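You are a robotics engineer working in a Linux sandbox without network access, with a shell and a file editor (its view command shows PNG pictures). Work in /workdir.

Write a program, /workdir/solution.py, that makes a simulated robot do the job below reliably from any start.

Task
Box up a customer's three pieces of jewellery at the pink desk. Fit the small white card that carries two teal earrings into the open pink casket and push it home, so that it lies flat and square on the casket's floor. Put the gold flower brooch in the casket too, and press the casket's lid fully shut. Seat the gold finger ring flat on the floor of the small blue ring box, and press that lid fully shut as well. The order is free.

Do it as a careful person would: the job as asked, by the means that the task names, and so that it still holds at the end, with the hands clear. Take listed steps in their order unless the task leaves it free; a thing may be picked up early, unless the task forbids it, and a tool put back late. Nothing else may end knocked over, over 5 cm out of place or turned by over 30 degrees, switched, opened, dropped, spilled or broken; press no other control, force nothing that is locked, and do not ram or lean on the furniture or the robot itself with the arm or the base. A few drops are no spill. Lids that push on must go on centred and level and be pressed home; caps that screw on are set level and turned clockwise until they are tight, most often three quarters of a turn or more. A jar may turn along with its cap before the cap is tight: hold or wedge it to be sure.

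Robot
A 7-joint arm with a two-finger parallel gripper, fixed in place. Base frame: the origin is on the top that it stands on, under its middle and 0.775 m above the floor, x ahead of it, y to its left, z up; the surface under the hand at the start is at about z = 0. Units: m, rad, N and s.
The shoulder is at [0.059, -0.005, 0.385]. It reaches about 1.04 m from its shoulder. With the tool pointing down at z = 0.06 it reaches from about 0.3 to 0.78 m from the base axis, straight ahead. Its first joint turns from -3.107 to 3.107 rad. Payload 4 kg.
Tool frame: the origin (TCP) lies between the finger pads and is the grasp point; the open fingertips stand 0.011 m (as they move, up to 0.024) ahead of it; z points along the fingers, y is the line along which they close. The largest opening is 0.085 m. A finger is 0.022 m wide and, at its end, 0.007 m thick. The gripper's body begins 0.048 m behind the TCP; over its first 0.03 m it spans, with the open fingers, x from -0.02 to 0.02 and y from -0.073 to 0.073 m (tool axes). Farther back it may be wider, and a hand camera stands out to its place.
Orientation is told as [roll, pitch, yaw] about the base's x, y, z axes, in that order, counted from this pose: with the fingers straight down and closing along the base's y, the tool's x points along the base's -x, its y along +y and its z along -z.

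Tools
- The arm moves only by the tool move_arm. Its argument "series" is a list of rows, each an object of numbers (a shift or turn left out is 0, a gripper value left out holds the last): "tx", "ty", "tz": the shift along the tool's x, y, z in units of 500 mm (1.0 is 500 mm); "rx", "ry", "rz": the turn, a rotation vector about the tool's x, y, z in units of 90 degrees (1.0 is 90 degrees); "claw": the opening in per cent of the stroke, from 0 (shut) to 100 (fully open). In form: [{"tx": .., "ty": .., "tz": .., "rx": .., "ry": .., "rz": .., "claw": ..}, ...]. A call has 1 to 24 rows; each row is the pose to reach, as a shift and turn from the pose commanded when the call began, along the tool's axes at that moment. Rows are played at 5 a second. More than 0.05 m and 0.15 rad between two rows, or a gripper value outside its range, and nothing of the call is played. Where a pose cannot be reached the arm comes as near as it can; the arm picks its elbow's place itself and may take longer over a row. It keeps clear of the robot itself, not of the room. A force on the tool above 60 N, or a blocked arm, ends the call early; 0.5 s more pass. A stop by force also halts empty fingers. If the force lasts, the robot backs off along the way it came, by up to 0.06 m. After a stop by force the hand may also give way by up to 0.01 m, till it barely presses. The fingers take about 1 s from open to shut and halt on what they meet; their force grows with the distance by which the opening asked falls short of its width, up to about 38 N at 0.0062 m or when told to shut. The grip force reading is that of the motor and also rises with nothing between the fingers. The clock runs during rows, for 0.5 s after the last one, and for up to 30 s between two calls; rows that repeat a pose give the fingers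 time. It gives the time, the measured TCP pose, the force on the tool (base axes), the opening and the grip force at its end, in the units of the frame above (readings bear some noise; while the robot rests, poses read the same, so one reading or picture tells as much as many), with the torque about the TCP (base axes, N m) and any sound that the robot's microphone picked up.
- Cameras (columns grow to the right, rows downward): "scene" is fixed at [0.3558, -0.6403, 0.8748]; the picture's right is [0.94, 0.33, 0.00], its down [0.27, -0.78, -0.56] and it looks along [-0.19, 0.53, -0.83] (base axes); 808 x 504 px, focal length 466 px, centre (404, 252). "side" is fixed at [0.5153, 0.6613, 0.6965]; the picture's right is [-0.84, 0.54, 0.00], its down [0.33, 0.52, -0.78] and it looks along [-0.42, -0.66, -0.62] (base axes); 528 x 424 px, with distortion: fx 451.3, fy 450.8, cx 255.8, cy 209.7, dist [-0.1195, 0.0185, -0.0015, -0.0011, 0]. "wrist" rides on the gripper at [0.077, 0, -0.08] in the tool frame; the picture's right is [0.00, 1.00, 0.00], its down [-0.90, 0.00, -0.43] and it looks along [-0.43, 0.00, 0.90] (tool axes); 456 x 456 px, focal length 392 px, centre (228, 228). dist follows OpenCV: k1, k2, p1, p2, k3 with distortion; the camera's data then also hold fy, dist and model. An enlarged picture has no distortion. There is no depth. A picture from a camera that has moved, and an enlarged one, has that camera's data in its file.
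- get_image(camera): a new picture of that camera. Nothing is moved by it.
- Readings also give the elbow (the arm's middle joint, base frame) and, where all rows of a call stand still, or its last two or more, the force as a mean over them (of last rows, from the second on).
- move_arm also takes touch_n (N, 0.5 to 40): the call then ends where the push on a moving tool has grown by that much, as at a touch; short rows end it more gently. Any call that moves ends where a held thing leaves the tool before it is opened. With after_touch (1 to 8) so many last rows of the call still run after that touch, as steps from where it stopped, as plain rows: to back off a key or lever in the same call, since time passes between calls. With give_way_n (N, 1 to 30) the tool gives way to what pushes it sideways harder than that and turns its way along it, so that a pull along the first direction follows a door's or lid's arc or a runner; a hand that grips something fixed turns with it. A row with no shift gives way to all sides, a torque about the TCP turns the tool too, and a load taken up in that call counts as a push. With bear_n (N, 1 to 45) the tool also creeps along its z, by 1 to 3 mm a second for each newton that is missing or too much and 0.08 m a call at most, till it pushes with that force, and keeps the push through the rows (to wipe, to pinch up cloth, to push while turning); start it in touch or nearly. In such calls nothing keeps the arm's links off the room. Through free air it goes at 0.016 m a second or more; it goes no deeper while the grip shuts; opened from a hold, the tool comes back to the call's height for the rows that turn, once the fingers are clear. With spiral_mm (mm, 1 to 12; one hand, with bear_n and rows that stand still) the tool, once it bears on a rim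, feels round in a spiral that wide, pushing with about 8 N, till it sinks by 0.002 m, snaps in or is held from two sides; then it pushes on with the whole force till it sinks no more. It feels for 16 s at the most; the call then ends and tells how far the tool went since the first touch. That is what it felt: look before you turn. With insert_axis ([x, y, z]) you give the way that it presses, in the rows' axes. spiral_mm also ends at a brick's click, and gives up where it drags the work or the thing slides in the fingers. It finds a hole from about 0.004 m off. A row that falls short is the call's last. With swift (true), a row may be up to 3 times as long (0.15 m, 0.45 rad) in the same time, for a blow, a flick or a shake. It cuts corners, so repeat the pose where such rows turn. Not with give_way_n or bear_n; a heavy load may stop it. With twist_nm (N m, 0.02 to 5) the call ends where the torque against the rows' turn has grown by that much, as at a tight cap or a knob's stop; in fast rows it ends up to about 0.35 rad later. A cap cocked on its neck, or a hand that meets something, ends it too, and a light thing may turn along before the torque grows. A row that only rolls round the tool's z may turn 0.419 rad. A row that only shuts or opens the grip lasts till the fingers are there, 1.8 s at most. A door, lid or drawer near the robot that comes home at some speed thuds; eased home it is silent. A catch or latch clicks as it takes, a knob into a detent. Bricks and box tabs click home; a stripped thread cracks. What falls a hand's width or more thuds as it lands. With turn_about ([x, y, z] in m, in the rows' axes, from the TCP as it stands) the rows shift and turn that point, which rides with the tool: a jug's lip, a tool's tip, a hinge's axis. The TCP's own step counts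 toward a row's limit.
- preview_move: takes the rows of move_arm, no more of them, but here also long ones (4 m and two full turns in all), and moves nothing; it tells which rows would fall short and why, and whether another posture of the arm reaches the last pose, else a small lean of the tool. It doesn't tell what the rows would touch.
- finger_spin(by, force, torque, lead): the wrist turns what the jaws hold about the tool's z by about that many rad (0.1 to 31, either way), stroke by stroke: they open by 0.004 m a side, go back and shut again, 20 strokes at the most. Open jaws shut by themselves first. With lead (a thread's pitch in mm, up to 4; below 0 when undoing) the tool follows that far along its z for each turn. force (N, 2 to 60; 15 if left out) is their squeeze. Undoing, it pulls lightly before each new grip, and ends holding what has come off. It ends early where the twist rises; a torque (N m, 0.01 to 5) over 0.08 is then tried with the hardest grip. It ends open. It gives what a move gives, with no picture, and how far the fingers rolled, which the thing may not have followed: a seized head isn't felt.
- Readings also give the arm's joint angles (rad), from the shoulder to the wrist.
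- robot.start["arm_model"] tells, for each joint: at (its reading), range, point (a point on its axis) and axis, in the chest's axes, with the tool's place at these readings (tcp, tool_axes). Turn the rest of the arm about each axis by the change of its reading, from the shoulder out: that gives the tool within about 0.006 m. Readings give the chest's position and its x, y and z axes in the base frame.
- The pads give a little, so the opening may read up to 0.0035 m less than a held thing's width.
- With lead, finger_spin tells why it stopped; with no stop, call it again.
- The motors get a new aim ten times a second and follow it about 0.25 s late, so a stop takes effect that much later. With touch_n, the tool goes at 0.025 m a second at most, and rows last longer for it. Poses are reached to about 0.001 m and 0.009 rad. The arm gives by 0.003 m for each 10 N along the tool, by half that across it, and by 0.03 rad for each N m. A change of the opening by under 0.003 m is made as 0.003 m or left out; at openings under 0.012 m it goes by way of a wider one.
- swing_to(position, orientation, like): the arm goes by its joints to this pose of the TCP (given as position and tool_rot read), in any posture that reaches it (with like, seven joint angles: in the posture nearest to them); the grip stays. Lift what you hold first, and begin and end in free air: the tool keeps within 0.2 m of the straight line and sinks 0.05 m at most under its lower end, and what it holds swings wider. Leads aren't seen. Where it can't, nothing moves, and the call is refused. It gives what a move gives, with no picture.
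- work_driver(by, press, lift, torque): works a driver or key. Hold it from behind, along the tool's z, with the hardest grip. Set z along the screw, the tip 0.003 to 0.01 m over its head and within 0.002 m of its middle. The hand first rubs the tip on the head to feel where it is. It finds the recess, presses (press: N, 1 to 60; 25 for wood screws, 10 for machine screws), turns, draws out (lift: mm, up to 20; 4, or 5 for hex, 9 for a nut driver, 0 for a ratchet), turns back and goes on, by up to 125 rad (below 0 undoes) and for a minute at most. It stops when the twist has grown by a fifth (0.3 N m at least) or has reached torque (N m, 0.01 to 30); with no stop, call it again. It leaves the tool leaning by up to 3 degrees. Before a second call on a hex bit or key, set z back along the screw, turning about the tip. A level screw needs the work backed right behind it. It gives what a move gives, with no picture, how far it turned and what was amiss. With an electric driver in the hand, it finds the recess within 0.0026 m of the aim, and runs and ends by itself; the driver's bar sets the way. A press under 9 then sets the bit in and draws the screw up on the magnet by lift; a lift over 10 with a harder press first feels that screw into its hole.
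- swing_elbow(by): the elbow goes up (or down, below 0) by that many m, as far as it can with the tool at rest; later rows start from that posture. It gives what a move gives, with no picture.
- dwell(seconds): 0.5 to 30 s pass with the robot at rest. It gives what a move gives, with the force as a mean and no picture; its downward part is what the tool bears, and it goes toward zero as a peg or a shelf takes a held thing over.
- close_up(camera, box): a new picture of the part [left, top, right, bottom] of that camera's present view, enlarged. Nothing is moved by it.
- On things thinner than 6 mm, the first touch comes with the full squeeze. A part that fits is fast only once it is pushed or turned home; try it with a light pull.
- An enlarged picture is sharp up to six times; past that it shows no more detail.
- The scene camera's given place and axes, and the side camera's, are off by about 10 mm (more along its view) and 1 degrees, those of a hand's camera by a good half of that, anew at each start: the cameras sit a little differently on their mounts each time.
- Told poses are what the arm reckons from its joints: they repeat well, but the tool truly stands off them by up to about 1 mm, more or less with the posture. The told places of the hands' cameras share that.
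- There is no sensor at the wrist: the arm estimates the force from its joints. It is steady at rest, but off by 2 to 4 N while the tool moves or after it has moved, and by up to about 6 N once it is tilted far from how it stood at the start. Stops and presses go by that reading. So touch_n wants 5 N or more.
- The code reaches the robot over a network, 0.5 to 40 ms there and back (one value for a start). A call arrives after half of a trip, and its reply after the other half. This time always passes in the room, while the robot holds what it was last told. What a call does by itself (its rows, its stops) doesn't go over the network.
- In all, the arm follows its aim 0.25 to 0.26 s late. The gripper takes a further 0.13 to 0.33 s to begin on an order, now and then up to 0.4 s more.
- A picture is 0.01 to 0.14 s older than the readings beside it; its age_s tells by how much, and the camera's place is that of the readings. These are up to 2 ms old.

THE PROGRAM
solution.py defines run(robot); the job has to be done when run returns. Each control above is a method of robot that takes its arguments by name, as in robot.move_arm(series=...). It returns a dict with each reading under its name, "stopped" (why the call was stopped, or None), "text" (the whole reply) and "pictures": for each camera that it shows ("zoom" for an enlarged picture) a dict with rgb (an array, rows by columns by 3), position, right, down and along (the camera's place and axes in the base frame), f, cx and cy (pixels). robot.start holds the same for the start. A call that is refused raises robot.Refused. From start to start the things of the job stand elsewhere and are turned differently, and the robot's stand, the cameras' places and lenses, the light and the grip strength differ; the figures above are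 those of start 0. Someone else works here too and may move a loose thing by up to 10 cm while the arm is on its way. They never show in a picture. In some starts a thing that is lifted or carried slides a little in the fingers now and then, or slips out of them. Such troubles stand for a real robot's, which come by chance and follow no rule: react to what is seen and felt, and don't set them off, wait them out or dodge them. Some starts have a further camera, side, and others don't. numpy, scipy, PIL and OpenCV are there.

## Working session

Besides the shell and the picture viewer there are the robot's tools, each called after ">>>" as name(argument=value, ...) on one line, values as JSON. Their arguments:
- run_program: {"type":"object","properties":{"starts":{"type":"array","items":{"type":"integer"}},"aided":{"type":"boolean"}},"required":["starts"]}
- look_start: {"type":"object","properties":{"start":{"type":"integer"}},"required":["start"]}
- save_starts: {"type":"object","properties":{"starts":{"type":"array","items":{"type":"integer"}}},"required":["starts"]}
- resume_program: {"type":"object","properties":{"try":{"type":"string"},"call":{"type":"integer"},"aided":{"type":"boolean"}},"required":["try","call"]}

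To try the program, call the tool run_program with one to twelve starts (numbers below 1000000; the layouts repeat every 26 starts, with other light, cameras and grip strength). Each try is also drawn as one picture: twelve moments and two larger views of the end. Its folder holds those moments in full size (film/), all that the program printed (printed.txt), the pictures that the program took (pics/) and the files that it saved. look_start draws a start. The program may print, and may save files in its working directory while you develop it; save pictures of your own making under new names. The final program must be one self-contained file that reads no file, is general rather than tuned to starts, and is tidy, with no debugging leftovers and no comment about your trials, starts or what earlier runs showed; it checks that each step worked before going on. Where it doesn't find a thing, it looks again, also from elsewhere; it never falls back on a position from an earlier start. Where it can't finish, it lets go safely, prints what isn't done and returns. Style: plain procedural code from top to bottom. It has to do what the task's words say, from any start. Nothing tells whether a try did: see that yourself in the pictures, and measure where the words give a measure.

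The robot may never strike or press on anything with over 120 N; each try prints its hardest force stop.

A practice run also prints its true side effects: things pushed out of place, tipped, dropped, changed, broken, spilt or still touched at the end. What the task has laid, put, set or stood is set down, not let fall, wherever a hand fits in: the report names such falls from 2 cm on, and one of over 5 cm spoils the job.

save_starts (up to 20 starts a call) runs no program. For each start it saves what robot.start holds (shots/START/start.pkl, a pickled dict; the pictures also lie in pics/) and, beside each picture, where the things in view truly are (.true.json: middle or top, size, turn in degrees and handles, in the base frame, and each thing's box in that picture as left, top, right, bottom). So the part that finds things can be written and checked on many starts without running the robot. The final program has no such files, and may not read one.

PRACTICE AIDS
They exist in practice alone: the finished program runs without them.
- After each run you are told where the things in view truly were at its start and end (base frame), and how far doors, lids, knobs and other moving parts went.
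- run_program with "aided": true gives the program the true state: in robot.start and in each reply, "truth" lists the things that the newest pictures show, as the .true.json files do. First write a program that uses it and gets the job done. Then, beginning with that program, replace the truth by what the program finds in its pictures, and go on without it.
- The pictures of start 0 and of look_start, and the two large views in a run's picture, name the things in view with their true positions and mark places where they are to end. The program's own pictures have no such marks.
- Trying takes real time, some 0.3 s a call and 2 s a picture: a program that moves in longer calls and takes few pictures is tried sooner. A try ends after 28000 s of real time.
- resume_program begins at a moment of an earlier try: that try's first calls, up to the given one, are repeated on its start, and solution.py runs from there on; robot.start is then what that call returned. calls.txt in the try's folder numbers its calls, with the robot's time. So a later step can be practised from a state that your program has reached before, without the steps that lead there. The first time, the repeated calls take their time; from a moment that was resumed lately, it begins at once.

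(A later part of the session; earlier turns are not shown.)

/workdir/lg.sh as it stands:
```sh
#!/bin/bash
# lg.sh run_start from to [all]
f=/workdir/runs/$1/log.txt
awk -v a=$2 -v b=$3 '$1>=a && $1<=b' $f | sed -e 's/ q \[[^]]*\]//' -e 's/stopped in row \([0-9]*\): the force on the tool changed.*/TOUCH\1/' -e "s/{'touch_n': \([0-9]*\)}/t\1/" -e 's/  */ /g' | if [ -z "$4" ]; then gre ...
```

>>> run_program(starts=[0,5,9,16,18,2,23,25,22,124], aided=true)

```text
start 0: the program ran to its end; ended at 293 s after 213 calls; force stops 0; side effects: none; picture: runs/044_start0/film.png
truly, at the start (base frame, m): drop earring card middle [0.207, -0.37, 0.005], turned 5.0 degrees; pink trinket casket top [0.283, -0.099, 0.024], turned -45.0 degrees; flower brooch middle [0.211, 0.271, 0.005], turned 106.0 degrees; pink trinket casket lid middle [0.327, -0.055, 0.078], turned to 100.0 degrees (shut 0.0, open 100.0); finger ring middle [0.306, -0.464, 0.003], turned -99.0 degrees; blue ring box top [0.403, -0.191, 0.012], turned -135.0 degrees; blue ring box lid middle [0.431, -0.219, 0.043], turned to 100.0 degrees (shut 0.0, open 100.0); owl picture tile middle [0.509, -0.306, 0.14], turned -138.0 degrees; rose picture tile middle [0.586, -0.229, 0.14], turned -127.0 degrees; cash register seven key middle [0.53, -0.403, 0.155], slid to -0.0 (shut 0.0, open 0.003); church picture tile middle [0.431, -0.384, 0.14], turned -133.0 degrees; cash register four key middle [0.5, -0.433, 0.142], slid to -0.0 (shut 0.0, open 0.003); cash register eight key middle [0.559, -0.433, 0.155], slid to -0.0 (shut 0.0, open 0.003); lace box lid middle [0.492, -0.306, 0.082], turned -133.0 degrees; cash register five key middle [0.529, -0.462, 0.142], slid to -0.0 (shut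 0.0, open 0.003); cash register one key middle [0.47, -0.463, 0.129], slid to -0.0 (shut 0.0, open 0.003)
truly, at the end (base frame, m): drop earring card middle [0.291, -0.108, 0.029], turned -46.0 degrees; pink trinket casket top [0.283, -0.098, 0.024], turned -45.0 degrees; flower brooch middle [0.258, -0.073, 0.029], turned 28.0 degrees; pink trinket casket lid middle [0.283, -0.099, 0.057], turned to -0.0 degrees (shut 0.0, open 100.0); finger ring middle [0.405, -0.189, 0.015], turned -76.0 degrees; blue ring box top [0.405, -0.19, 0.012], turned -135.0 degrees; blue ring box lid middle [0.404, -0.189, 0.033], turned to -0.0 degrees (shut 0.0, open 100.0); trinket casket middle [0.283, -0.098, 0.02], turned -45.0 degrees; card terminal ok key middle [0.389, -0.031, 0.02], slid to -0.0 (shut 0.0, open 0.003); ring box middle [0.405, -0.19, 0.01], turned -135.0 degrees; card terminal middle [0.442, -0.046, 0.021], turned -127.0 degrees; marker cap middle [0.497, 0.114, 0.164], turned -135.0 degrees; owl picture tile middle [0.509, -0.306, 0.14], turned -138.0 degrees; size marker middle [0.411, 0.05, 0.009], turned -85.0 degrees; hand gel cap middle [0.569, -0.11, 0.097], turned -135.0 degrees; size marker middle [0.455, 0.026, 0.009], turned -115.0 degrees
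truly, parts that move: pink trinket casket lid turns from 0 (shut) to 100 (open) degrees: 100 at the start, -0 to 100 on the way, -0 at the end; blue ring box lid turns from 0 (shut) to 100 (open) degrees: 100 at the start, -0 to 100 on the way, -0 at the end; cash register seven key slides from 0 (shut) to 3 (open) mm: -0 at the start, -0 to -0 on the way, -0 at the end; cash register four key slides from 0 (shut) to 3 (open) mm: -0 at the start, -0 to -0 on the way, -0 at the end; cash register eight key slides from 0 (shut) to 3 (open) mm: -0 at the start, -0 to -0 on the way, -0 at the end; cash register five key slides from 0 (shut) to 3 (open) mm: -0 at the start, -0 to -0 on the way, -0 at the end; cash register one key slides from 0 (shut) to 3 (open) mm: -0 at the start, -0 to -0 on the way, -0 at the end; card terminal ok key slides from 0 (shut) to 3 (open) mm: -0 at the start, -0 to -0 on the way, -0 at the end
[213] All three pieces are packed and both lids are shut.

start 5: the program ran to its end; ended at 421 s after 298 calls; force stops 0; side effects: none; picture: runs/044_start5/film.png
truly, at the start (base frame, m): drop earring card middle [0.226, -0.248, 0.005], turned -135.0 degrees; pink trinket casket top [0.283, -0.099, 0.024], turned -45.0 degrees; flower brooch middle [0.238, 0.109, 0.005], turned 36.0 degrees; pink trinket casket lid middle [0.327, -0.055, 0.078], turned to 100.0 degrees (shut 0.0, open 100.0); finger ring middle [0.446, -0.231, 0.003], turned -58.0 degrees; blue ring box top [0.403, -0.191, 0.012], turned -135.0 degrees; blue ring box lid middle [0.431, -0.219, 0.043], turned to 100.0 degrees (shut 0.0, open 100.0); owl picture tile middle [0.509, -0.306, 0.14], turned -138.0 degrees; cash register seven key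 middle [0.529, -0.403, 0.155], slid to -0.0 (shut 0.0, open 0.003); church picture tile middle [0.431, -0.384, 0.14], turned -133.0 degrees; rose picture tile middle [0.586, -0.229, 0.14], turned -127.0 degrees; cash register four key middle [0.5, -0.433, 0.142], slid to -0.0 (shut 0.0, open 0.003); cash register eight key middle [0.559, -0.433, 0.155], slid to -0.0 (shut 0.0, open 0.003); lace box lid middle [0.492, -0.306, 0.082], turned -133.0 degrees; cash register five key middle [0.529, -0.462, 0.142], slid to -0.0 (shut 0.0, open 0.003); cash register one key middle [0.47, -0.463, 0.129], slid to -0.0 (shut 0.0, open 0.003)
truly, at the end (base frame, m): drop earring card middle [0.291, -0.108, 0.029], turned 135.0 degrees; pink trinket casket top [0.283, -0.099, 0.024], turned -45.0 degrees; flower brooch middle [0.259, -0.077, 0.029], turned -68.0 degrees; pink trinket casket lid middle [0.283, -0.099, 0.057], turned to -0.0 degrees (shut 0.0, open 100.0); finger ring middle [0.398, -0.187, 0.015], turned -72.0 degrees; blue ring box top [0.402, -0.191, 0.012], turned -133.0 degrees; blue ring box lid middle [0.402, -0.19, 0.033], turned to -0.0 degrees (shut 0.0, open 100.0); trinket casket middle [0.283, -0.099, 0.02], turned -45.0 degrees; card terminal ok key middle [0.389, -0.031, 0.02], slid to -0.0 (shut 0.0, open 0.003); ring box middle [0.402, -0.191, 0.01], turned -133.0 degrees; card terminal middle [0.442, -0.046, 0.021], turned -127.0 degrees; marker cap middle [0.497, 0.114, 0.164], turned -135.0 degrees; owl picture tile middle [0.509, -0.306, 0.14], turned -138.0 degrees; size marker middle [0.411, 0.05, 0.009], turned -85.0 degrees; hand gel cap middle [0.569, -0.111, 0.097], turned -135.0 degrees; size marker middle [0.455, 0.026, 0.009],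 turned -115.0 degrees
truly, parts that move: pink trinket casket lid turns from 0 (shut) to 100 (open) degrees: 100 at the start, -0 to 100 on the way, -0 at the end; blue ring box lid turns from 0 (shut) to 100 (open) degrees: 100 at the start, -0 to 100 on the way, -0 at the end; cash register seven key slides from 0 (shut) to 3 (open) mm: -0 at the start, -0 to -0 on the way, -0 at the end; cash register four key slides from 0 (shut) to 3 (open) mm: -0 at the start, -0 to -0 on the way, -0 at the end; cash register eight key slides from 0 (shut) to 3 (open) mm: -0 at the start, -0 to -0 on the way, -0 at the end; cash register five key slides from 0 (shut) to 3 (open) mm: -0 at the start, -0 to -0 on the way, -0 at the end; cash register one key slides from 0 (shut) to 3 (open) mm: -0 at the start, -0 to -0 on the way, -0 at the end; cash register nine key slides from 0 (shut) to 3 (open) mm: -0 at the start, -0 to -0 on the way, -0 at the end
[91] pack: the fingers closed to 0 mm, which is not the ring
[138] pack: the ring slipped out of the fingers
[298] All three pieces are packed and both lids are shut.

start 9: the program ran to its end; ended at 325 s after 243 calls; force stops 0; side effects: none; picture: runs/044_start9/film.png
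truly, at the start (base frame, m): drop earring card middle [0.149, -0.3, 0.005], turned -163.0 degrees; pink trinket casket top [0.283, -0.099, 0.024], turned -45.0 degrees; flower brooch middle [0.356, 0.088, 0.005], turned -61.0 degrees; pink trinket casket lid middle [0.327, -0.055, 0.078], turned to 100.0 degrees (shut 0.0, open 100.0); finger ring middle [0.335, -0.467, 0.003], turned 56.0 degrees; blue ring box top [0.403, -0.191, 0.012], turned -135.0 degrees; blue ring box lid middle [0.431, -0.219, 0.043], turned to 100.0 degrees (shut 0.0, open 100.0); marker cap middle [0.497, 0.114, 0.164], turned -135.0 degrees; pompom pen middle [0.508, 0.153, 0.103], turned -135.0 degrees; wire bead necklace middle [0.643, -0.03, 0.163], turned 155.0 degrees; pencil middle [0.527, 0.124, 0.079], turned -135.0 degrees; marker pen middle [0.497, 0.114, 0.087], turned -135.0 degrees; wire bead necklace middle [0.709, -0.006, 0.181], turned 65.0 degrees; wire bead necklace middle [0.7, -0.026, 0.181], turned 65.0 degrees; pen pot middle [0.506, 0.134, 0.055], turned -135.0 degrees; wire bead necklace middle [0.676, -0.077, 0.172], turned -115.0 degrees
truly, at the end (base frame, m): drop earring card middle [0.29, -0.107, 0.029], turned 134.0 degrees; pink trinket casket top [0.282, -0.098, 0.024], turned -45.0 degrees; flower brooch middle [0.255, -0.075, 0.029], turned -94.0 degrees; pink trinket casket lid middle [0.282, -0.098, 0.057], turned to -0.0 degrees (shut 0.0, open 100.0); blue ring box top [0.402, -0.192, 0.012], turned -135.0 degrees; blue ring box lid middle [0.402, -0.192, 0.033], turned to -0.0 degrees (shut 0.0, open 100.0); trinket casket middle [0.282, -0.098, 0.02], turned -45.0 degrees; card terminal ok key middle [0.389, -0.031, 0.02], slid to -0.0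 (shut 0.0, open 0.003); ring box middle [0.402, -0.192, 0.01], turned -135.0 degrees; card terminal middle [0.442, -0.046, 0.021], turned -127.0 degrees; marker cap middle [0.497, 0.114, 0.164], turned -135.0 degrees; owl picture tile middle [0.509, -0.306, 0.14], turned -138.0 degrees; size marker middle [0.411, 0.05, 0.009], turned -85.0 degrees; hand gel cap middle [0.569, -0.11, 0.097], turned -135.0 degrees; size marker middle [0.455, 0.026, 0.009], turned -115.0 degrees; church picture tile middle [0.431, -0.384, 0.14], turned -133.0 degrees
truly, parts that move: pink trinket casket lid turns from 0 (shut) to 100 (open) degrees: 100 at the start, -0 to 100 on the way, -0 at the end; blue ring box lid turns from 0 (shut) to 100 (open) degrees: 100 at the start, -0 to 100 on the way, -0 at the end; card terminal ok key slides from 0 (shut) to 3 (open) mm: -0 at the start, -0 to -0 on the way, -0 at the end; cash register seven key slides from 0 (shut) to 3 (open) mm: -0 at the start, -0 to -0 on the way, -0 at the end; cash register four key slides from 0 (shut) to 3 (open) mm: -0 at the start, -0 to -0 on the way, -0 at the end; cash register eight key slides from 0 (shut) to 3 (open) mm: -0 at the start, -0 to -0 on the way, -0 at the end; cash register one key slides from 0 (shut) to 3 (open) mm: -0 at the start, -0 to -0 on the way, -0 at the end; cash register two key slides from 0 (shut) to 3 (open) mm: -0 at the start, -0 to -0 on the way, -0 at the end
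[77] pack: the fingers closed to 0 mm, which is not the ring
[243] All three pieces are packed and both lids are shut.

start 16: the program ran to its end; ended at 344 s after 245 calls; force stops 0; side effects: none; picture: runs/044_start16/film.png
truly, at the start (base frame, m): drop earring card middle [0.224, -0.378, 0.005], turned -30.0 degrees; pink trinket casket top [0.283, -0.099, 0.024], turned -45.0 degrees; flower brooch middle [0.254, 0.313, 0.005], turned 164.0 degrees; pink trinket casket lid middle [0.327, -0.055, 0.078], turned to 100.0 degrees (shut 0.0, open 100.0); finger ring middle [0.262, -0.442, 0.003], turned 42.0 degrees; blue ring box top [0.403, -0.191, 0.012], turned -135.0 degrees; blue ring box lid middle [0.431, -0.219, 0.043], turned to 100.0 degrees (shut 0.0, open 100.0); marker cap middle [0.497, 0.114, 0.164], turned -135.0 degrees; pompom pen middle [0.508, 0.153, 0.103], turned -135.0 degrees; pencil middle [0.527, 0.124, 0.079], turned -135.0 degrees; marker pen middle [0.497, 0.114, 0.087], turned -135.0 degrees; pen pot middle [0.506, 0.134, 0.055], turned -135.0 degrees; lattice basket middle [0.424, 0.194, 0.061], turned -135.0 degrees; nail varnish middle [0.473, 0.217, 0.04], turned -133.0 degrees; nail varnish middle [0.449, 0.193, 0.04], turned -135.0 degrees; nail varnish middle [0.448, 0.243, 0.04], turned -135.0 degrees
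truly, at the end (base frame, m): drop earring card middle [0.289, -0.106, 0.029], turned -45.0 degrees; pink trinket casket top [0.28, -0.096, 0.024], turned -45.0 degrees; flower brooch middle [0.257, -0.071, 0.029], turned 93.0 degrees; pink trinket casket lid middle [0.28, -0.096, 0.057], turned to -0.0 degrees (shut 0.0, open 100.0); finger ring middle [0.403, -0.192, 0.015], turned 36.0 degrees; blue ring box top [0.403, -0.191, 0.012], turned -135.0 degrees; blue ring box lid middle [0.403, -0.191, 0.033], turned to -0.0 degrees (shut 0.0, open 100.0); trinket casket middle [0.28, -0.096, 0.02], turned -45.0 degrees; card terminal ok key middle [0.389, -0.031, 0.02], slid to -0.0 (shut 0.0, open 0.003); ring box middle [0.403, -0.191, 0.01], turned -135.0 degrees; card terminal middle [0.442, -0.046, 0.021], turned -127.0 degrees; marker cap middle [0.497, 0.114, 0.164], turned -135.0 degrees; size marker middle [0.411, 0.05, 0.009], turned -85.0 degrees; owl picture tile middle [0.509, -0.306, 0.14], turned -138.0 degrees; hand gel cap middle [0.569, -0.11, 0.097], turned -135.0 degrees; size marker middle [0.455, 0.026, 0.009], turned -115.0 degrees
truly, parts that move: pink trinket casket lid turns from 0 (shut) to 100 (open) degrees: 100 at the start, -0 to 100 on the way, -0 at the end; blue ring box lid turns from 0 (shut) to 100 (open) degrees: 100 at the start, -0 to 100 on the way, -0 at the end; card terminal ok key slides from 0 (shut) to 3 (open) mm: -0 at the start, -0 to -0 on the way, -0 at the end; cash register seven key slides from 0 (shut) to 3 (open) mm: -0 at the start, -0 to -0 on the way, -0 at the end; cash register four key slides from 0 (shut) to 3 (open) mm: -0 at the start, -0 to -0 on the way, -0 at the end; cash register eight key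 slides from 0 (shut) to 3 (open) mm: -0 at the start, -0 to -0 on the way, -0 at the end; cash register one key slides from 0 (shut) to 3 (open) mm: -0 at the start, -0 to -0 on the way, -0 at the end; cash register two key slides from 0 (shut) to 3 (open) mm: -0 at the start, -0 to -0 on the way, -0 at the end
[74] pack: the fingers closed to 0 mm, which is not the ring
[96] pack: the fingers closed to 0 mm, which is not the ring
[133] pack: the ring slipped out of the fingers
[245] All three pieces are packed and both lids are shut.

start 18: the program ran to its end; ended at 319 s after 224 calls; force stops 0; side effects: none; picture: runs/044_start18/film.png
truly, at the start (base frame, m): drop earring card middle [0.301, -0.44, 0.005], turned -144.0 degrees; pink trinket casket top [0.283, -0.099, 0.024], turned -45.0 degrees; flower brooch middle [0.173, 0.049, 0.005], turned 111.0 degrees; pink trinket casket lid middle [0.327, -0.055, 0.078], turned to 100.0 degrees (shut 0.0, open 100.0); finger ring middle [0.185, -0.329, 0.003], turned 53.0 degrees; blue ring box top [0.403, -0.191, 0.012], turned -135.0 degrees; blue ring box lid middle [0.431, -0.219, 0.043], turned to 100.0 degrees (shut 0.0, open 100.0); owl picture tile middle [0.509, -0.306, 0.14], turned -138.0 degrees; church picture tile middle [0.431, -0.384, 0.14], turned -133.0 degrees; cash register seven key middle [0.53, -0.403, 0.155], slid to -0.0 (shut 0.0, open 0.003); cash register four key middle [0.5, -0.433, 0.142], slid to -0.0 (shut 0.0, open 0.003); cash register eight key middle [0.559, -0.433, 0.155], slid to -0.0 (shut 0.0, open 0.003); rose picture tile middle [0.586, -0.229, 0.14], turned -127.0 degrees; cash register one key middle [0.47, -0.463, 0.129], slid to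 -0.0 (shut 0.0, open 0.003); cash register five key middle [0.529, -0.462, 0.142], slid to -0.0 (shut 0.0, open 0.003); lace box lid middle [0.492, -0.306, 0.082], turned -133.0 degrees
truly, at the end (base frame, m): drop earring card middle [0.29, -0.107, 0.029], turned -45.0 degrees; pink trinket casket top [0.283, -0.099, 0.024], turned -45.0 degrees; flower brooch middle [0.257, -0.076, 0.029], turned -16.0 degrees; pink trinket casket lid middle [0.283, -0.099, 0.057], turned to -0.0 degrees (shut 0.0, open 100.0); finger ring middle [0.403, -0.19, 0.015], turned 105.0 degrees; blue ring box top [0.404, -0.19, 0.012], turned -135.0 degrees; blue ring box lid middle [0.403, -0.19, 0.033], turned to -0.0 degrees (shut 0.0, open 100.0); trinket casket middle [0.283, -0.099, 0.02], turned -45.0 degrees; card terminal ok key middle [0.389, -0.031, 0.02], slid to -0.0 (shut 0.0, open 0.003); ring box middle [0.404, -0.19, 0.01], turned -135.0 degrees; card terminal middle [0.442, -0.046, 0.021], turned -127.0 degrees; marker cap middle [0.497, 0.114, 0.164], turned -135.0 degrees; owl picture tile middle [0.509, -0.306, 0.14], turned -138.0 degrees; size marker middle [0.411, 0.05, 0.009], turned -85.0 degrees; hand gel cap middle [0.569, -0.11, 0.097], turned -135.0 degrees; size marker middle [0.455, 0.026, 0.009], turned -115.0 degrees
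truly, parts that move: pink trinket casket lid turns from 0 (shut) to 100 (open) degrees: 100 at the start, -0 to 100 on the way, -0 at the end; blue ring box lid turns from 0 (shut) to 100 (open) degrees: 100 at the start, -0 to 100 on the way, -0 at the end; cash register seven key slides from 0 (shut) to 3 (open) mm: -0 at the start, -0 to -0 on the way, -0 at the end; cash register four key slides from 0 (shut) to 3 (open) mm: -0 at the start, -0 to -0 on the way, -0 at the end; cash register eight key slides from 0 (shut) to 3 (open) mm: -0 at the start, -0 to -0 on the way, -0 at the end; cash register one key slides from 0 (shut) to 3 (open) mm: -0 at the start, -0 to -0 on the way, -0 at the end; cash register five key slides from 0 (shut) to 3 (open) mm: -0 at the start, -0 to -0 on the way, -0 at the end; card terminal ok key slides from 0 (shut) to 3 (open) mm: -0 at the start, -0 to -0 on the way, -0 at the end
[165] pack: the fingers closed to 40 mm, which is not the card
[224] All three pieces are packed and both lids are shut.

start 2: the program ran to its end; ended at 413 s after 309 calls; force stops 0; side effects: none; picture: runs/044_start2/film.png
truly, at the start (base frame, m): drop earring card middle [0.229, -0.235, 0.005], turned 21.0 degrees; pink trinket casket top [0.283, -0.099, 0.024], turned -45.0 degrees; flower brooch middle [0.332, 0.0, 0.005], turned 57.0 degrees; pink trinket casket lid middle [0.327, -0.055, 0.078], turned to 100.0 degrees (shut 0.0, open 100.0); finger ring middle [0.34, -0.339, 0.003], turned -164.0 degrees; blue ring box top [0.403, -0.191, 0.012], turned -135.0 degrees; blue ring box lid middle [0.431, -0.219, 0.043], turned to 100.0 degrees (shut 0.0, open 100.0); church picture tile middle [0.431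, -0.384, 0.14], turned -133.0 degrees; cash register one key middle [0.47, -0.463, 0.129], slid to -0.0 (shut 0.0, open 0.003); cash register four key middle [0.5, -0.433, 0.142], slid to -0.0 (shut 0.0, open 0.003); cash register seven key middle [0.53, -0.403, 0.155], slid to -0.0 (shut 0.0, open 0.003); owl picture tile middle [0.509, -0.306, 0.14], turned -138.0 degrees; cash register two key middle [0.5, -0.492, 0.129], slid to -0.0 (shut 0.0, open 0.003); cash register five key middle [0.529, -0.462, 0.142], slid to -0.0 (shut 0.0, open 0.003); cash register eight key middle [0.559, -0.433, 0.155], slid to -0.0 (shut 0.0, open 0.003); lace box lid middle [0.492, -0.306, 0.082], turned -133.0 degrees
truly, at the end (base frame, m): drop earring card middle [0.288, -0.11, 0.029], turned -44.0 degrees; pink trinket casket top [0.28, -0.101, 0.024], turned -44.0 degrees; flower brooch middle [0.257, -0.076, 0.029], turned 23.0 degrees; pink trinket casket lid middle [0.28, -0.101, 0.057], turned to -0.0 degrees (shut 0.0, open 100.0); blue ring box top [0.403, -0.192, 0.012], turned -135.0 degrees; blue ring box lid middle [0.402, -0.191, 0.033], turned to -0.0 degrees (shut 0.0, open 100.0); trinket casket middle [0.28, -0.101, 0.02], turned -44.0 degrees; card terminal ok key middle [0.389, -0.031, 0.02], slid to -0.0 (shut 0.0, open 0.003); ring box middle [0.403, -0.192, 0.01], turned -135.0 degrees; card terminal middle [0.442, -0.046, 0.021], turned -127.0 degrees; marker cap middle [0.497, 0.114, 0.164], turned -135.0 degrees; owl picture tile middle [0.509, -0.306, 0.14], turned -138.0 degrees; size marker middle [0.411, 0.05, 0.009], turned -85.0 degrees; hand gel cap middle [0.569, -0.11, 0.097], turned -135.0 degrees; church picture tile middle [0.431, -0.384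, 0.14], turned -133.0 degrees; size marker middle [0.455, 0.026, 0.009], turned -115.0 degrees
truly, parts that move: pink trinket casket lid turns from 0 (shut) to 100 (open) degrees: 100 at the start, -0 to 100 on the way, -0 at the end; blue ring box lid turns from 0 (shut) to 100 (open) degrees: 100 at the start, -0 to 100 on the way, -0 at the end; cash register one key slides from 0 (shut) to 3 (open) mm: -0 at the start, -0 to -0 on the way, -0 at the end; cash register four key slides from 0 (shut) to 3 (open) mm: -0 at the start, -0 to -0 on the way, -0 at the end; cash register seven key slides from 0 (shut) to 3 (open) mm: -0 at the start, -0 to -0 on the way, -0 at the end; cash register two key slides from 0 (shut) to 3 (open) mm: -0 at the start, -0 to -0 on the way, -0 at the end; cash register five key slides from 0 (shut) to 3 (open) mm: -0 at the start, -0 to -0 on the way, -0 at the end; cash register eight key slides from 0 (shut) to 3 (open) mm: -0 at the start, -0 to -0 on the way, -0 at the end
[122] pack: the brooch slipped out of the fingers
[185] pack: the card slipped out of the fingers
[206] pack: the fingers met something over the card
[244] pack: the card does not lie well in the casket
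[309] All three pieces are packed and both lids are shut.

start 23: the program ran to its end; ended at 288 s after 215 calls; force stops 0; side effects: none; picture: runs/044_start23/film.png
truly, at the start (base frame, m): drop earring card middle [0.33, 0.24, 0.005], turned -63.0 degrees; pink trinket casket top [0.099, 0.283, 0.024], turned 45.0 degrees; flower brooch middle [-0.085, 0.239, 0.005], turned -40.0 degrees; pink trinket casket lid middle [0.054, 0.327, 0.078], turned to 100.0 degrees (shut 0.0, open 100.0); finger ring middle [0.139, 0.218, 0.003], turned -20.0 degrees; blue ring box top [0.191, 0.403, 0.012], turned -45.0 degrees; blue ring box lid middle [0.219, 0.431, 0.043], turned to 100.0 degrees (shut 0.0, open 100.0); wire bead necklace middle [0.03, 0.643, 0.163], turned -115.0 degrees; marker cap middle [-0.114, 0.497, 0.164], turned -45.0 degrees; wire bead necklace middle [0.077, 0.676, 0.172], turned -25.0 degrees; hand gel cap middle [0.11, 0.569, 0.097], turned -45.0 degrees; wire bead necklace middle [0.097, 0.667, 0.163], turned -25.0 degrees; wire bead necklace middle [0.026, 0.7, 0.181], turned 155.0 degrees; wire bead necklace middle [0.006, 0.709, 0.181], turned 155.0 degrees; rose picture tile middle [0.229, 0.586, 0.14], turned -37.0 degrees; pompom pen middle [-0.153, 0.508, 0.103], turned -45.0 degrees
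truly, at the end (base frame, m): drop earring card middle [0.108, 0.289, 0.029], turned -135.0 degrees; pink trinket casket top [0.098, 0.282, 0.024], turned 45.0 degrees; flower brooch middle [0.075, 0.255, 0.029], turned -76.0 degrees; pink trinket casket lid middle [0.098, 0.282, 0.057], turned to -0.0 degrees (shut 0.0, open 100.0); blue ring box top [0.192, 0.403, 0.012], turned -45.0 degrees; blue ring box lid middle [0.191, 0.402, 0.033], turned to -0.0 degrees (shut 0.0, open 100.0); trinket casket middle [0.098, 0.282, 0.02], turned 45.0 degrees; card terminal ok key middle [0.031, 0.389, 0.02], slid to -0.0 (shut 0.0, open 0.003); ring box middle [0.192, 0.403, 0.01], turned -45.0 degrees; card terminal middle [0.046, 0.442, 0.021], turned -37.0 degrees; marker cap middle [-0.114, 0.497, 0.164], turned -45.0 degrees; size marker middle [-0.05, 0.411, 0.009], turned 5.0 degrees; owl picture tile middle [0.306, 0.509, 0.14], turned -48.0 degrees; hand gel cap middle [0.11, 0.569, 0.097], turned -45.0 degrees; size marker middle [-0.026, 0.455, 0.009], turned -25.0 degrees; church picture tile middle [0.384, 0.431, 0.14], turned -43.0 degrees
truly, parts that move: pink trinket casket lid turns from 0 (shut) to 100 (open) degrees: 100 at the start, -0 to 100 on the way, -0 at the end; blue ring box lid turns from 0 (shut) to 100 (open) degrees: 100 at the start, -0 to 100 on the way, -0 at the end; card terminal ok key slides from 0 (shut) to 3 (open) mm: -0 at the start, -0 to -0 on the way, -0 at the end; cash register seven key slides from 0 (shut) to 3 (open) mm: -0 at the start, -0 to -0 on the way, -0 at the end; cash register four key slides from 0 (shut) to 3 (open) mm: -0 at the start, -0 to -0 on the way, -0 at the end; cash register eight key slides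 from 0 (shut) to 3 (open) mm: -0 at the start, -0 to -0 on the way, -0 at the end; cash register one key slides from 0 (shut) to 3 (open) mm: -0 at the start, -0 to -0 on the way, -0 at the end; cash register five key slides from 0 (shut) to 3 (open) mm: -0 at the start, -0 to -0 on the way, -0 at the end
[65] pack: the ring slipped out of the fingers
[215] All three pieces are packed and both lids are shut.

start 25: the program ran to its end; ended at 310 s after 217 calls; force stops 0; side effects: none; picture: runs/044_start25/film.png
truly, at the start (base frame, m): drop earring card middle [0.265, -0.237, 0.005], turned 113.0 degrees; pink trinket casket top [0.283, -0.099, 0.024], turned -45.0 degrees; flower brooch middle [0.293, 0.243, 0.005], turned -130.0 degrees; pink trinket casket lid middle [0.327, -0.055, 0.078], turned to 100.0 degrees (shut 0.0, open 100.0); finger ring middle [0.417, -0.264, 0.003], turned 176.0 degrees; blue ring box top [0.403, -0.191, 0.012], turned -135.0 degrees; blue ring box lid middle [0.431, -0.219, 0.043], turned to 100.0 degrees (shut 0.0, open 100.0); owl picture tile middle [0.509, -0.306, 0.14], turned -138.0 degrees; church picture tile middle [0.431, -0.384, 0.14], turned -133.0 degrees; cash register seven key middle [0.53, -0.403, 0.155], slid to -0.0 (shut 0.0, open 0.003); rose picture tile middle [0.586, -0.229, 0.14], turned -127.0 degrees; cash register four key middle [0.5, -0.433, 0.142], slid to -0.0 (shut 0.0, open 0.003); cash register eight key middle [0.559, -0.433, 0.155], slid to -0.0 (shut 0.0, open 0.003); lace box lid middle [0.492, -0.306, 0.082], turned -133.0 degrees; cash register five key middle [0.529, -0.462, 0.142], slid to -0.0 (shut 0.0, open 0.003); cash register one key middle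 [0.47, -0.463, 0.129], slid to -0.0 (shut 0.0, open 0.003)
truly, at the end (base frame, m): drop earring card middle [0.289, -0.105, 0.029], turned 135.0 degrees; pink trinket casket top [0.28, -0.097, 0.024], turned -45.0 degrees; flower brooch middle [0.254, -0.073, 0.029], turned 108.0 degrees; pink trinket casket lid middle [0.28, -0.097, 0.057], turned to -0.0 degrees (shut 0.0, open 100.0); finger ring middle [0.403, -0.188, 0.015], turned -168.0 degrees; blue ring box top [0.402, -0.188, 0.012], turned -134.0 degrees; blue ring box lid middle [0.401, -0.188, 0.033], turned to -0.0 degrees (shut 0.0, open 100.0); trinket casket middle [0.28, -0.097, 0.02], turned -45.0 degrees; card terminal ok key middle [0.389, -0.031, 0.02], slid to -0.0 (shut 0.0, open 0.003); ring box middle [0.402, -0.188, 0.01], turned -134.0 degrees; card terminal middle [0.442, -0.046, 0.021], turned -127.0 degrees; marker cap middle [0.497, 0.114, 0.164], turned -135.0 degrees; size marker middle [0.411, 0.05, 0.009], turned -85.0 degrees; owl picture tile middle [0.509, -0.306, 0.14], turned -138.0 degrees; hand gel cap middle [0.569, -0.11, 0.097], turned -135.0 degrees; size marker middle [0.455, 0.026, 0.009], turned -115.0 degrees
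truly, parts that move: pink trinket casket lid turns from 0 (shut) to 100 (open) degrees: 100 at the start, -0 to 100 on the way, -0 at the end; blue ring box lid turns from 0 (shut) to 100 (open) degrees: 100 at the start, -0 to 100 on the way, -0 at the end; cash register seven key slides from 0 (shut) to 3 (open) mm: -0 at the start, -0 to -0 on the way, -0 at the end; cash register four key slides from 0 (shut) to 3 (open) mm: -0 at the start, -0 to -0 on the way, -0 at the end; cash register eight key slides from 0 (shut) to 3 (open) mm: -0 at the start, -0 to -0 on the way, -0 at the end; cash register five key slides from 0 (shut) to 3 (open) mm: -0 at the start, -0 to -0 on the way, -0 at the end; cash register one key slides from 0 (shut) to 3 (open) mm: -0 at the start, -0 to -0 on the way, -0 at the end; card terminal ok key slides from 0 (shut) to 3 (open) mm: -0 at the start, -0 to -0 on the way, -0 at the end
[217] All three pieces are packed and both lids are shut.

start 22: the program ran to its end; ended at 539 s after 456 calls; force stops 0; side effects: none; picture: runs/044_start22/film.png
truly, at the start (base frame, m): drop earring card middle [0.005, -0.189, 0.005], turned -87.0 degrees; pink trinket casket top [0.13, -0.27, 0.024], turned -90.0 degrees; flower brooch middle [0.234, -0.117, 0.005], turned 170.0 degrees; pink trinket casket lid middle [0.193, -0.27, 0.078], turned to 100.0 degrees (shut 0.0, open 100.0); finger ring middle [0.018, -0.326, 0.003], turned -45.0 degrees; blue ring box top [0.15, -0.42, 0.012], turned 180.0 degrees; blue ring box lid middle [0.15, -0.46, 0.043], turned to 100.0 degrees (shut 0.0, open 100.0); hand gel cap middle [0.324, -0.48, 0.097], turned 180.0 degrees; marker cap middle [0.432, -0.271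, 0.164], turned 180.0 degrees; rose picture tile middle [0.253, -0.576, 0.14], turned -172.0 degrees; wire bead necklace middle [0.433, -0.476, 0.163], turned 110.0 degrees; owl picture tile middle [0.143, -0.576, 0.14], turned 177.0 degrees; wire bead necklace middle [0.403, -0.54, 0.163], turned -160.0 degrees; wire bead necklace middle [0.423, -0.533, 0.172], turned -160.0 degrees; card terminal middle [0.28, -0.345, 0.021], turned -172.0 degrees; card terminal ok key middle [0.253, -0.297, 0.02], slid to -0.0 (shut 0.0, open 0.003)
truly, at the end (base frame, m): drop earring card middle [0.129, -0.281, 0.029], turned -89.0 degrees; pink trinket casket top [0.13, -0.27, 0.024], turned -90.0 degrees; flower brooch middle [0.134, -0.234, 0.029], turned 67.0 degrees; pink trinket casket lid middle [0.13, -0.27, 0.057], turned to -0.0 degrees (shut 0.0, open 100.0); finger ring middle [0.148, -0.421, 0.015], turned 60.0 degrees; blue ring box top [0.149, -0.42, 0.012], turned -180.0 degrees; blue ring box lid middle [0.149, -0.42, 0.033], turned to -0.0 degrees (shut 0.0, open 100.0); trinket casket middle [0.13, -0.27, 0.02], turned -90.0 degrees; card terminal ok key middle [0.253, -0.297, 0.02], slid to -0.0 (shut 0.0, open 0.003); ring box middle [0.149, -0.42, 0.01], turned -180.0 degrees; card terminal middle [0.28, -0.345, 0.021], turned -172.0 degrees; marker cap middle [0.432, -0.271, 0.164], turned 180.0 degrees; owl picture tile middle [0.143, -0.576, 0.14], turned 177.0 degrees; size marker middle [0.326, -0.256, 0.009], turned -130.0 degrees; hand gel cap middle [0.324, -0.48, 0.097], turned 180.0 degrees; size marker middle [0.34, -0.303, 0.009], turned -160.0 degrees
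truly, parts that move: pink trinket casket lid turns from 0 (shut) to 100 (open) degrees: 100 at the start, -0 to 100 on the way, -0 at the end; blue ring box lid turns from 0 (shut) to 100 (open) degrees: 100 at the start, -0 to 100 on the way, -0 at the end; card terminal ok key slides from 0 (shut) to 3 (open) mm: -0 at the start, -0 to -0 on the way, -0 at the end; cash register seven key slides from 0 (shut) to 3 (open) mm: -0 at the start, -0 to -0 on the way, -0 at the end; cash register four key slides from 0 (shut) to 3 (open) mm: -0 at the start, -0 to -0 on the way, -0 at the end; cash register one key slides from 0 (shut) to 3 (open) mm: -0 at the start, -0 to -0 on the way, -0 at the end; cash register eight key slides from 0 (shut) to 3 (open) mm: -0 at the start, -0 to -0 on the way, -0 at the end; cash register five key slides from 0 (shut) to 3 (open) mm: -0 at the start, -0 to -0 on the way, -0 at the end
[79] pack: the ring slipped out of the fingers
[108] pack: the ring slipped out of the fingers
[169] pack: the ring slipped out of the fingers
[279] pack: the fingers met something over the card
[307] pack: the fingers closed to 40 mm, which is not the card
[357] pack: no way of holding the hand is within reach
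[382] pack: the fingers closed to 0 mm, which is not the card
[456] All three pieces are packed and both lids are shut.

start 124: the program ran to its end; ended at 347 s after 242 calls; force stops 0; side effects: none; picture: runs/044_start124/film.png
truly, at the start (base frame, m): drop earring card middle [0.345, -0.523, 0.005], turned -126.0 degrees; pink trinket casket top [0.283, -0.099, 0.024], turned -45.0 degrees; flower brooch middle [0.22, 0.172, 0.005], turned -145.0 degrees; pink trinket casket lid middle [0.327, -0.055, 0.078], turned to 100.0 degrees (shut 0.0, open 100.0); finger ring middle [0.288, -0.209, 0.003], turned -123.0 degrees; blue ring box top [0.403, -0.191, 0.012], turned -135.0 degrees; blue ring box lid middle [0.431, -0.219, 0.043], turned to 100.0 degrees (shut 0.0, open 100.0); owl picture tile middle [0.509, -0.306, 0.14], turned -138.0 degrees; rose picture tile middle [0.586, -0.229, 0.14], turned -127.0 degrees; church picture tile middle [0.431, -0.384, 0.14], turned -133.0 degrees; lace box lid middle [0.492, -0.306, 0.082], turned -133.0 degrees; cash register seven key middle [0.529, -0.403, 0.155], slid to -0.0 (shut 0.0, open 0.003); cash register four key middle [0.5, -0.433, 0.142], slid to -0.0 (shut 0.0, open 0.003); cash register eight key middle [0.559, -0.433, 0.155], slid to -0.0 (shut 0.0, open 0.003); hand gel cap middle [0.569, -0.111, 0.097], turned -135.0 degrees; lace-covered box middle [0.492, -0.306, 0.041], turned -133.0 degrees
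truly, at the end (base frame, m): drop earring card middle [0.29, -0.106, 0.029], turned 134.0 degrees; pink trinket casket top [0.283, -0.099, 0.024], turned -45.0 degrees; flower brooch middle [0.262, -0.071, 0.029], turned 112.0 degrees; pink trinket casket lid middle [0.283, -0.099, 0.057], turned to -0.0 degrees (shut 0.0, open 100.0); finger ring middle [0.403, -0.192, 0.015], turned -74.0 degrees; blue ring box top [0.402, -0.191, 0.012], turned -135.0 degrees; blue ring box lid middle [0.402, -0.191, 0.033], turned to -0.0 degrees (shut 0.0, open 100.0); trinket casket middle [0.283, -0.099, 0.02], turned -45.0 degrees; card terminal ok key middle [0.389, -0.031, 0.02], slid to -0.0 (shut 0.0, open 0.003); ring box middle [0.402, -0.191, 0.01], turned -135.0 degrees; card terminal middle [0.442, -0.046, 0.021], turned -127.0 degrees; marker cap middle [0.497, 0.114, 0.164], turned -135.0 degrees; owl picture tile middle [0.509, -0.306, 0.14], turned -138.0 degrees; size marker middle [0.411, 0.05, 0.009], turned -85.0 degrees; hand gel cap middle [0.569, -0.111, 0.097], turned -135.0 degrees; size marker middle [0.455, 0.026, 0.009], turned -115.0 degrees
truly, parts that move: pink trinket casket lid turns from 0 (shut) to 100 (open) degrees: 100 at the start, -0 to 100 on the way, -0 at the end; blue ring box lid turns from 0 (shut) to 100 (open) degrees: 100 at the start, -0 to 100 on the way, -0 at the end; cash register seven key slides from 0 (shut) to 3 (open) mm: -0 at the start, -0 to -0 on the way, -0 at the end; cash register four key slides from 0 (shut) to 3 (open) mm: -0 at the start, -0 to -0 on the way, -0 at the end; cash register eight key slides from 0 (shut) to 3 (open) mm: -0 at the start, -0 to -0 on the way, -0 at the end; cash register five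 key slides from 0 (shut) to 3 (open) mm: -0 at the start, -0 to -0 on the way, -0 at the end; card terminal ok key slides from 0 (shut) to 3 (open) mm: -0 at the start, -0 to -0 on the way, -0 at the end; cash register one key slides from 0 (shut) to 3 (open) mm: -0 at the start, -0 to -0 on the way, -0 at the end
[73] pack: the ring slipped out of the fingers
[94] pack: the ring slipped out of the fingers
[242] All three pieces are packed and both lids are shut.
```

```bash
cd /workdir; ./lg.sh 044_start9 62 100 a; echo ======; ./lg.sh 044_start16 60 118 a
```

```text
 62 85.3 move 14 [ 0.0919 -0.2864 0.2336] w 0.0704 F [ 0.6 2.3 -1.4] 
 63 86.0 move 1 [ 0.0942 -0.2872 0.2334] w 0.0704 F [-1.4 2.2 -0.9] 
 64 86.7 move 1 [ 0.093 -0.2868 0.2326] w 0.0704 F [-0.6 1.4 -0.7] 
 66 86.7 scan card score 1.07 [ 0.1464 -0.302 4.9742] err [-2.6 -2. -2. ] z0.005
 66 86.7 edges card crisp 0.97 moved [ 0.5 -1. 2.5] err [-2.2 -3. 0.5] z0.005
 66 86.7 >> make_room ring
 66 86.7 tightness 0.01
 66 86.7 >> pick ring
 66 86.7 choose 2.57 own 2.50 crowd [0. 0.01] head -20 pitch 20 roll -0 r 0.466 az -68 tw 48
 67 86.7 preview every row is in reach
 68 90.4 move 8 [ 0.2654 -0.445 0.2213] w 0.0704 F [-0.3 1.9 -3. ] 
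 69 92.8 move 9 [ 0.3117 -0.4617 0.0875] w 0.0704 F [-0.1 1.4 -1.5] 
 70 94.2 move 1 [ 0.3117 -0.4616 0.0875] w 0.0364 F [-0.6 2.2 -1. ] 
 71 94.2 scan ring score 1.80 [ 0.3335 -0.4692 0. ] err [ -1.5 -2.2 -146. ] z0.003
 72 94.9 move 1 [ 0.3122 -0.4614 0.0888] w 0.0364 F [-0.7 2.5 -0.1] 
 73 97.8 move 12 t8 [ 0.3297 -0.4682 0.0329] w 0.0364 F [-0.4 2.7 -0.6] 
 74 100.9 move 12 t6 [ 0.3325 -0.4689 0.025 ] w 0.0364 F [-0.9 1.8 -0.5] TOUCH12
 75 101.6 move 1 [ 0.3323 -0.4688 0.026 ] w 0.0364 F [ 0. 1.5 -2.1] 
 76 103.1 move 1 [ 0.3326 -0.4689 0.0271] w 0.0 F [ 0.6 1.3 -2.7] 
 77 104.6 move 1 [ 0.3326 -0.4689 0.0271] w 0.036 F [ 0.6 1.3 -2.7] 
 77 104.6 PRINT pack: the fingers closed to 0 mm, which is not the ring
 77 104.6 >> back_off
 78 106.1 move 5 t15 [ 0.3327 -0.4687 0.0466] w 0.036 F [ 0.1 1.9 -3.2] 
 79 108.6 move 6 t15 [ 0.3169 -0.4626 0.094 ] w 0.036 F [-0.6 -0.2 -1.1] 
 79 108.6 >> find ring box
 79 108.6 choose 0.01 own 0.00 crowd [0.] head 15 pitch 15 roll -0 r 0.311 az -47 tw 62
 80 110.7 move 4 [ 0.2747 -0.4471 0.2196] w 0.036 F [-0.1 2. -1.3] 
 81 112.8 move 8 [ 0.3499 -0.2065 0.2322] w 0.036 F [ 0.2 0. -1.9] 
 82 113.5 move 1 [ 0.3502 -0.2071 0.2327] w 0.036 F [ 0.5 1.2 -2.3] 
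 84 113.5 scan ring box score 1.27 [ 0.4016 -0.194 5.4978] err [-1.4 -3. 0. ] z0.012
 84 113.5 edges ring box crisp 0.98 moved [ 0.4 -0.2 0.2] err [-1. -3.1 0.2] z0.012
 84 113.5 edges ring box crisp 0.98 moved [ 0.4 -1.1 0.1] err [-1. -3.1 0.2] z0.012
 84 113.5 >> recover ring
 84 113.5 >> find ring
 84 113.5 choose 0.02 own 0.00 crowd [0.] head 15 pitch 15 roll -0 r 0.524 az -74 tw 89
 85 114.6 move 2 [ 0.3378 -0.2112 0.2802] w 0.036 F [-0.9 0.2 -3.7] 
 86 117.1 move 9 [ 0.2692 -0.4862 0.2796] w 0.036 F [-0.3 1.1 -0.8] 
 87 118.0 move 2 [ 0.281 -0.4833 0.2335] w 0.036 F [-1.5 2.2 0.3] 
 89 118.0 scan ring score 0.12 [ 0.3235 -0.4836 0. ] err [ 27.5 -100.6 -136. ] z0.003
 89 118.0 choose 0.11 own 0.11 crowd [0.] head 15 pitch 15 roll -0 r 0.437 az -76 tw 91
 90 119.3 move 3 [ 0.2421 -0.4022 0.2333] w 0.036 F [ 0.3 0.3 -0.2] 
 92 119.3 scan ring score 1.76 [ 0.2939 -0.3868 0. ] err [ -2.1 -3.8 -136. ] z0.003
 92 119.3 >> make_room ring
 92 119.3 tightness 0.00
 92 119.3 >> pick ring
 92 119.3 choose 2.29 own 2.20 crowd [0. 0.] head -70 pitch 10 roll -0 r 0.400 az -57 tw -13
 93 119.3 preview every row is in reach
 94 123.2 move 13 [ 0.2823 -0.3552 0.2197] w 0.036 F [-0.8 0. -1.1] 
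 95 125.2 swin 0 {'by': 0.3} [ 0.2827 -0.3555 0.22 ] w 0.036 F [-0.7 0.6 -1.8] 
 96 127.6 move 9 [ 0.2895 -0.3763 0.09 ] w 0.036 F [-0.2 0.5 0.3] 
 97 127.6 scan ring score 1.76 [ 0.2951 -0.3852 0. ] err [ -0.9 -2.2 -136. ] z0.003
 98 128.4 move 1 [ 0.2909 -0.375 0.091 ] w 0.036 F [-0.3 0.6 -0.4] 
 99 131.3 move 12 t8 [ 0.2949 -0.3841 0.032 ] w 0.036 F [-1.4 1. 0.1] 
100 134.5 move 12 t6 [ 0.2956 -0.3855 0.0245] w 0.036 F [-0.6 0.8 -0.3] TOUCH12
======
 60 93.4 move 1 [ 0.2812 -0.3449 0.2798] w 0.0703 F [ 0.5 1.1 -2.3] 
 61 94.3 move 2 [ 0.2689 -0.3521 0.2332] w 0.0703 F [ 0.1 2. -0.4] 
 63 94.3 scan card score 1.09 [ 0.2229 -0.379 1.0472] err [-1.1 -1. 0. ] z0.005
 63 94.3 edges card crisp 0.97 moved [0.5 1.8 0.4] err [-0.6 0.8 0.4] z0.005
 63 94.3 >> make_room ring
 63 94.3 tightness 0.00
 63 94.3 >> pick ring
 63 94.3 choose 2.18 own 2.10 crowd [0. 0.] head -80 pitch 10 roll -0 r 0.434 az -64 tw -16
 64 94.3 preview every row is in reach
 65 97.9 move 11 [ 0.2557 -0.408 0.2197] w 0.0703 F [-0.8 1. -1.2] 
 66 100.2 move 9 [ 0.2599 -0.4306 0.0905] w 0.0703 F [ 0. 0.5 -1.4] 
 67 101.6 move 1 [ 0.2598 -0.4307 0.0903] w 0.0364 F [ 0. 0.5 -1.5] 
 68 101.6 scan ring score 1.67 [ 0.2612 -0.4407 0. ] err [ -0.8 1.3 -132. ] z0.003
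 69 102.3 move 1 [ 0.2594 -0.43 0.0915] w 0.0364 F [ 0.2 1.3 -0.8] 
 70 105.3 move 12 t8 [ 0.2605 -0.4393 0.0323] w 0.0364 F [-0.2 1.3 0.1] 
 71 108.3 move 12 t6 [ 0.2615 -0.4403 0.0246] w 0.0364 F [0.3 1.9 0.2] TOUCH12
 72 109.0 move 1 [ 0.2615 -0.4411 0.0257] w 0.0364 F [ 0. 1.1 -1.4] 
 73 110.5 move 1 [ 0.261 -0.4407 0.0259] w 0.0 F [-0.6 0.9 -1.5] 
 74 111.8 move 1 [ 0.2611 -0.4407 0.0259] w 0.036 F [-0.5 0.8 -1.5] 
 74 111.8 PRINT pack: the fingers closed to 0 mm, which is not the ring
 74 111.8 >> back_off
 75 113.1 move 4 t15 [ 0.2609 -0.441 0.0464] w 0.036 F [ 0.5 0.8 -1.6] 
 76 115.7 move 6 t15 [ 0.2593 -0.4322 0.0957] w 0.036 F [ 1. 0.7 -2.8] 
 76 115.7 >> find ring box
 76 115.7 choose 0.01 own 0.00 crowd [0.] head -45 pitch 15 roll -0 r 0.265 az -21 tw -24
 77 117.1 move 4 [ 0.2562 -0.4108 0.2198] w 0.036 F [ 0.1 0.5 -1.9] 
 78 119.5 move 9 [ 0.3626 -0.1516 0.2338] w 0.036 F [ 0. -0.1 -2.3] 
 80 119.5 scan ring box score 1.27 [ 0.4027 -0.1903 5.4978] err [-0.3 0.7 0. ] z0.012
 80 119.5 edges ring box crisp 0.97 moved [-0.3 0.2 0.1] err [-0.6 0.9 0.1] z0.012
 80 119.5 edges ring box crisp 0.98 moved [0.5 0.3 0. ] err [-0.7 1. 0.1] z0.012
 80 119.5 >> recover ring
 80 119.5 >> find ring
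 80 119.5 choose 0.04 own 0.00 crowd [0.] head 240 pitch 15 roll -0 r 0.421 az -51 tw -69
 81 122.7 move 12 [ 0.2888 -0.3952 0.2326] w 0.036 F [-0.4 1.6 -0.9] 
 83 122.7 scan ring score 0.36 [ 0.2412 -0.4431 0. ] err [ -96.8 31.9 -137. ] z0.003
 83 122.7 choose 0.17 own 0.17 crowd [0.] head 240 pitch 5 roll -0 r 0.531 az -56 tw -64
 84 124.1 move 3 [ 0.3442 -0.4631 0.2387] w 0.036 F [ 0.4 1.2 -1. ] 
 86 124.1 scan ring score 1.78 [ 0.337 -0.4739 0. ] err [ -1. 1.1 -137. ] z0.003
 86 124.1 >> make_room ring
 86 124.1 tightness 0.00
 86 124.1 >> pick ring
 86 124.1 choose 2.19 own 2.13 crowd [0. 0.] head -50 pitch 10 roll -0 r 0.496 az -61 tw 11
 87 124.1 preview every row is in reach
 88 127.6 move 11 [ 0.3149 -0.448 0.2207] w 0.036 F [-0.2 1.4 -0.3] 
 89 129.9 move 9 [ 0.3296 -0.465 0.09 ] w 0.036 F [-0.5 0.7 -0.3] 
 90 129.9 scan ring score 1.81 [ 0.337 -0.4739 0. ] err [ -1. 1.1 -137. ] z0.003
 91 130.7 move 1 [ 0.3299 -0.466 0.0907] w 0.036 F [ 1.2 1.1 -1.4] 
 92 133.7 move 12 t8 [ 0.336 -0.4736 0.0331] w 0.036 F [-1. 0.2 0.1] 
 93 135.5 move 13 t6 [ 0.3367 -0.4731 0.0295] w 0.036 F [-1. 0.9 -0.6] TOUCH6
 94 136.2 move 1 [ 0.3369 -0.4742 0.0322] w 0.036 F [-1.7 2. -3. ] 
 95 137.7 move 1 [ 0.337 -0.4742 0.0322] w 0.0 F [-0.6 1.5 -2.5] 
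 96 139.0 move 1 [ 0.3371 -0.4747 0.0322] w 0.036 F [-1.7 -0.3 -2.6] 
 96 139.0 PRINT pack: the fingers closed to 0 mm, which is not the ring
 96 139.0 >> back_off
 97 140.3 move 4 t15 [ 0.3377 -0.4734 0.0522] w 0.036 F [-0.4 0.6 -1.9] 
 98 142.9 move 5 t15 [ 0.332 -0.467 0.1013] w 0.036 F [ 0.2 0.6 -2.8] 
 98 142.9 >> find ring box
 98 142.9 choose 0.01 own 0.00 crowd [0.] head -15 pitch 15 roll -0 r 0.264 az -36 tw 21
 99 145.4 move 6 [ 0.3136 -0.4412 0.2792] w 0.036 F [ 0.1 1.3 -2.4] 
100 147.7 move 9 [ 0.3383 -0.1724 0.2795] w 0.036 F [-1. 0.9 -2.6] 
101 149.4 move 2 [ 0.3501 -0.177 0.234 ] w 0.036 F [-0.6 1.7 -0.9] 
103 149.4 scan ring box score 1.27 [ 0.4023 -0.191 5.4978] err [-0.7 -0. 0. ] z0.012
103 149.4 edges ring box crisp 0.97 moved [-0.2 0.4 0. ] err [-0.9 0.4 0. ] z0.012
103 149.4 edges ring box crisp 0.98 moved [-0.3 -0.5 -0. ] err [-1. 0.5 0.1] z0.012
103 149.4 >> recover ring
103 149.4 >> find ring
103 149.4 choose 0.03 own 0.00 crowd [0.] head -15 pitch 15 roll -0 r 0.464 az -71 tw 56
104 152.3 move 10 [ 0.2849 -0.46 0.2329] w 0.036 F [ 0.2 0.9 -3.1] 
106 152.3 scan ring score 1.81 [ 0.3366 -0.4747 0. ] err [ -1.4 0.3 -137. ] z0.003
106 152.3 >> make_room ring
106 152.3 tightness 0.00
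106 152.3 >> pick ring
106 152.3 choose 3.08 own 3.07 crowd [0. 0.] head -20 pitch 15 roll -0 r 0.491 az -66 tw 46
107 152.3 preview every row is in reach
108 153.9 move 1 [ 0.2928 -0.4585 0.2053] w 0.036 F [ 0.9 0.3 -2.3] 
109 156.2 move 8 [ 0.3212 -0.4694 0.0895] w 0.036 F [-0.7 1.4 -1. ] 
110 156.2 scan ring score 1.81 [ 0.3366 -0.4747 0. ] err [ -1.4 0.3 -137. ] z0.003
111 157.0 move 1 [ 0.3209 -0.4691 0.0905] w 0.036 F [-0.6 1.5 -1.9] 
112 159.9 move 12 t8 [ 0.3352 -0.4739 0.0329] w 0.036 F [-0.2 1.6 -1.5] 
113 163.0 move 12 t6 [ 0.3364 -0.4746 0.0251] w 0.036 F [ 0.5 1.7 -0.1] TOUCH12
114 163.7 move 1 [ 0.3376 -0.4745 0.0273] w 0.036 F [-0.2 2. -1.3] 
115 165.0 move 1 [ 0.3376 -0.4745 0.0272] w 0.0236 F [-0.3 2. -1.3] 
116 166.5 move 4 [ 0.3295 -0.4724 0.0567] w 0.0236 F [ 0.2 0.6 -3.5] 
116 166.5 >> place ring
116 166.5 choose 4.82 own 0.60 crowd [0. 0.57 0. ] head -45 pitch 15 roll -0 r 0.316 az -25 tw -20
117 166.5 preview every row is in reach
117 166.5 way [ 0.326 -0.471 0.072] [ 0.251 -0.296 0.072] [ 0.305 -0.242 0.072] [ 0.402 -0.191 0.072] [ 0.403 -0.191 0.069]
118 167.6 move 1 [ 0.3255 -0.4707 0.072 ] w 0.0236 F [ 0.4 0.9 -3.1] 
```

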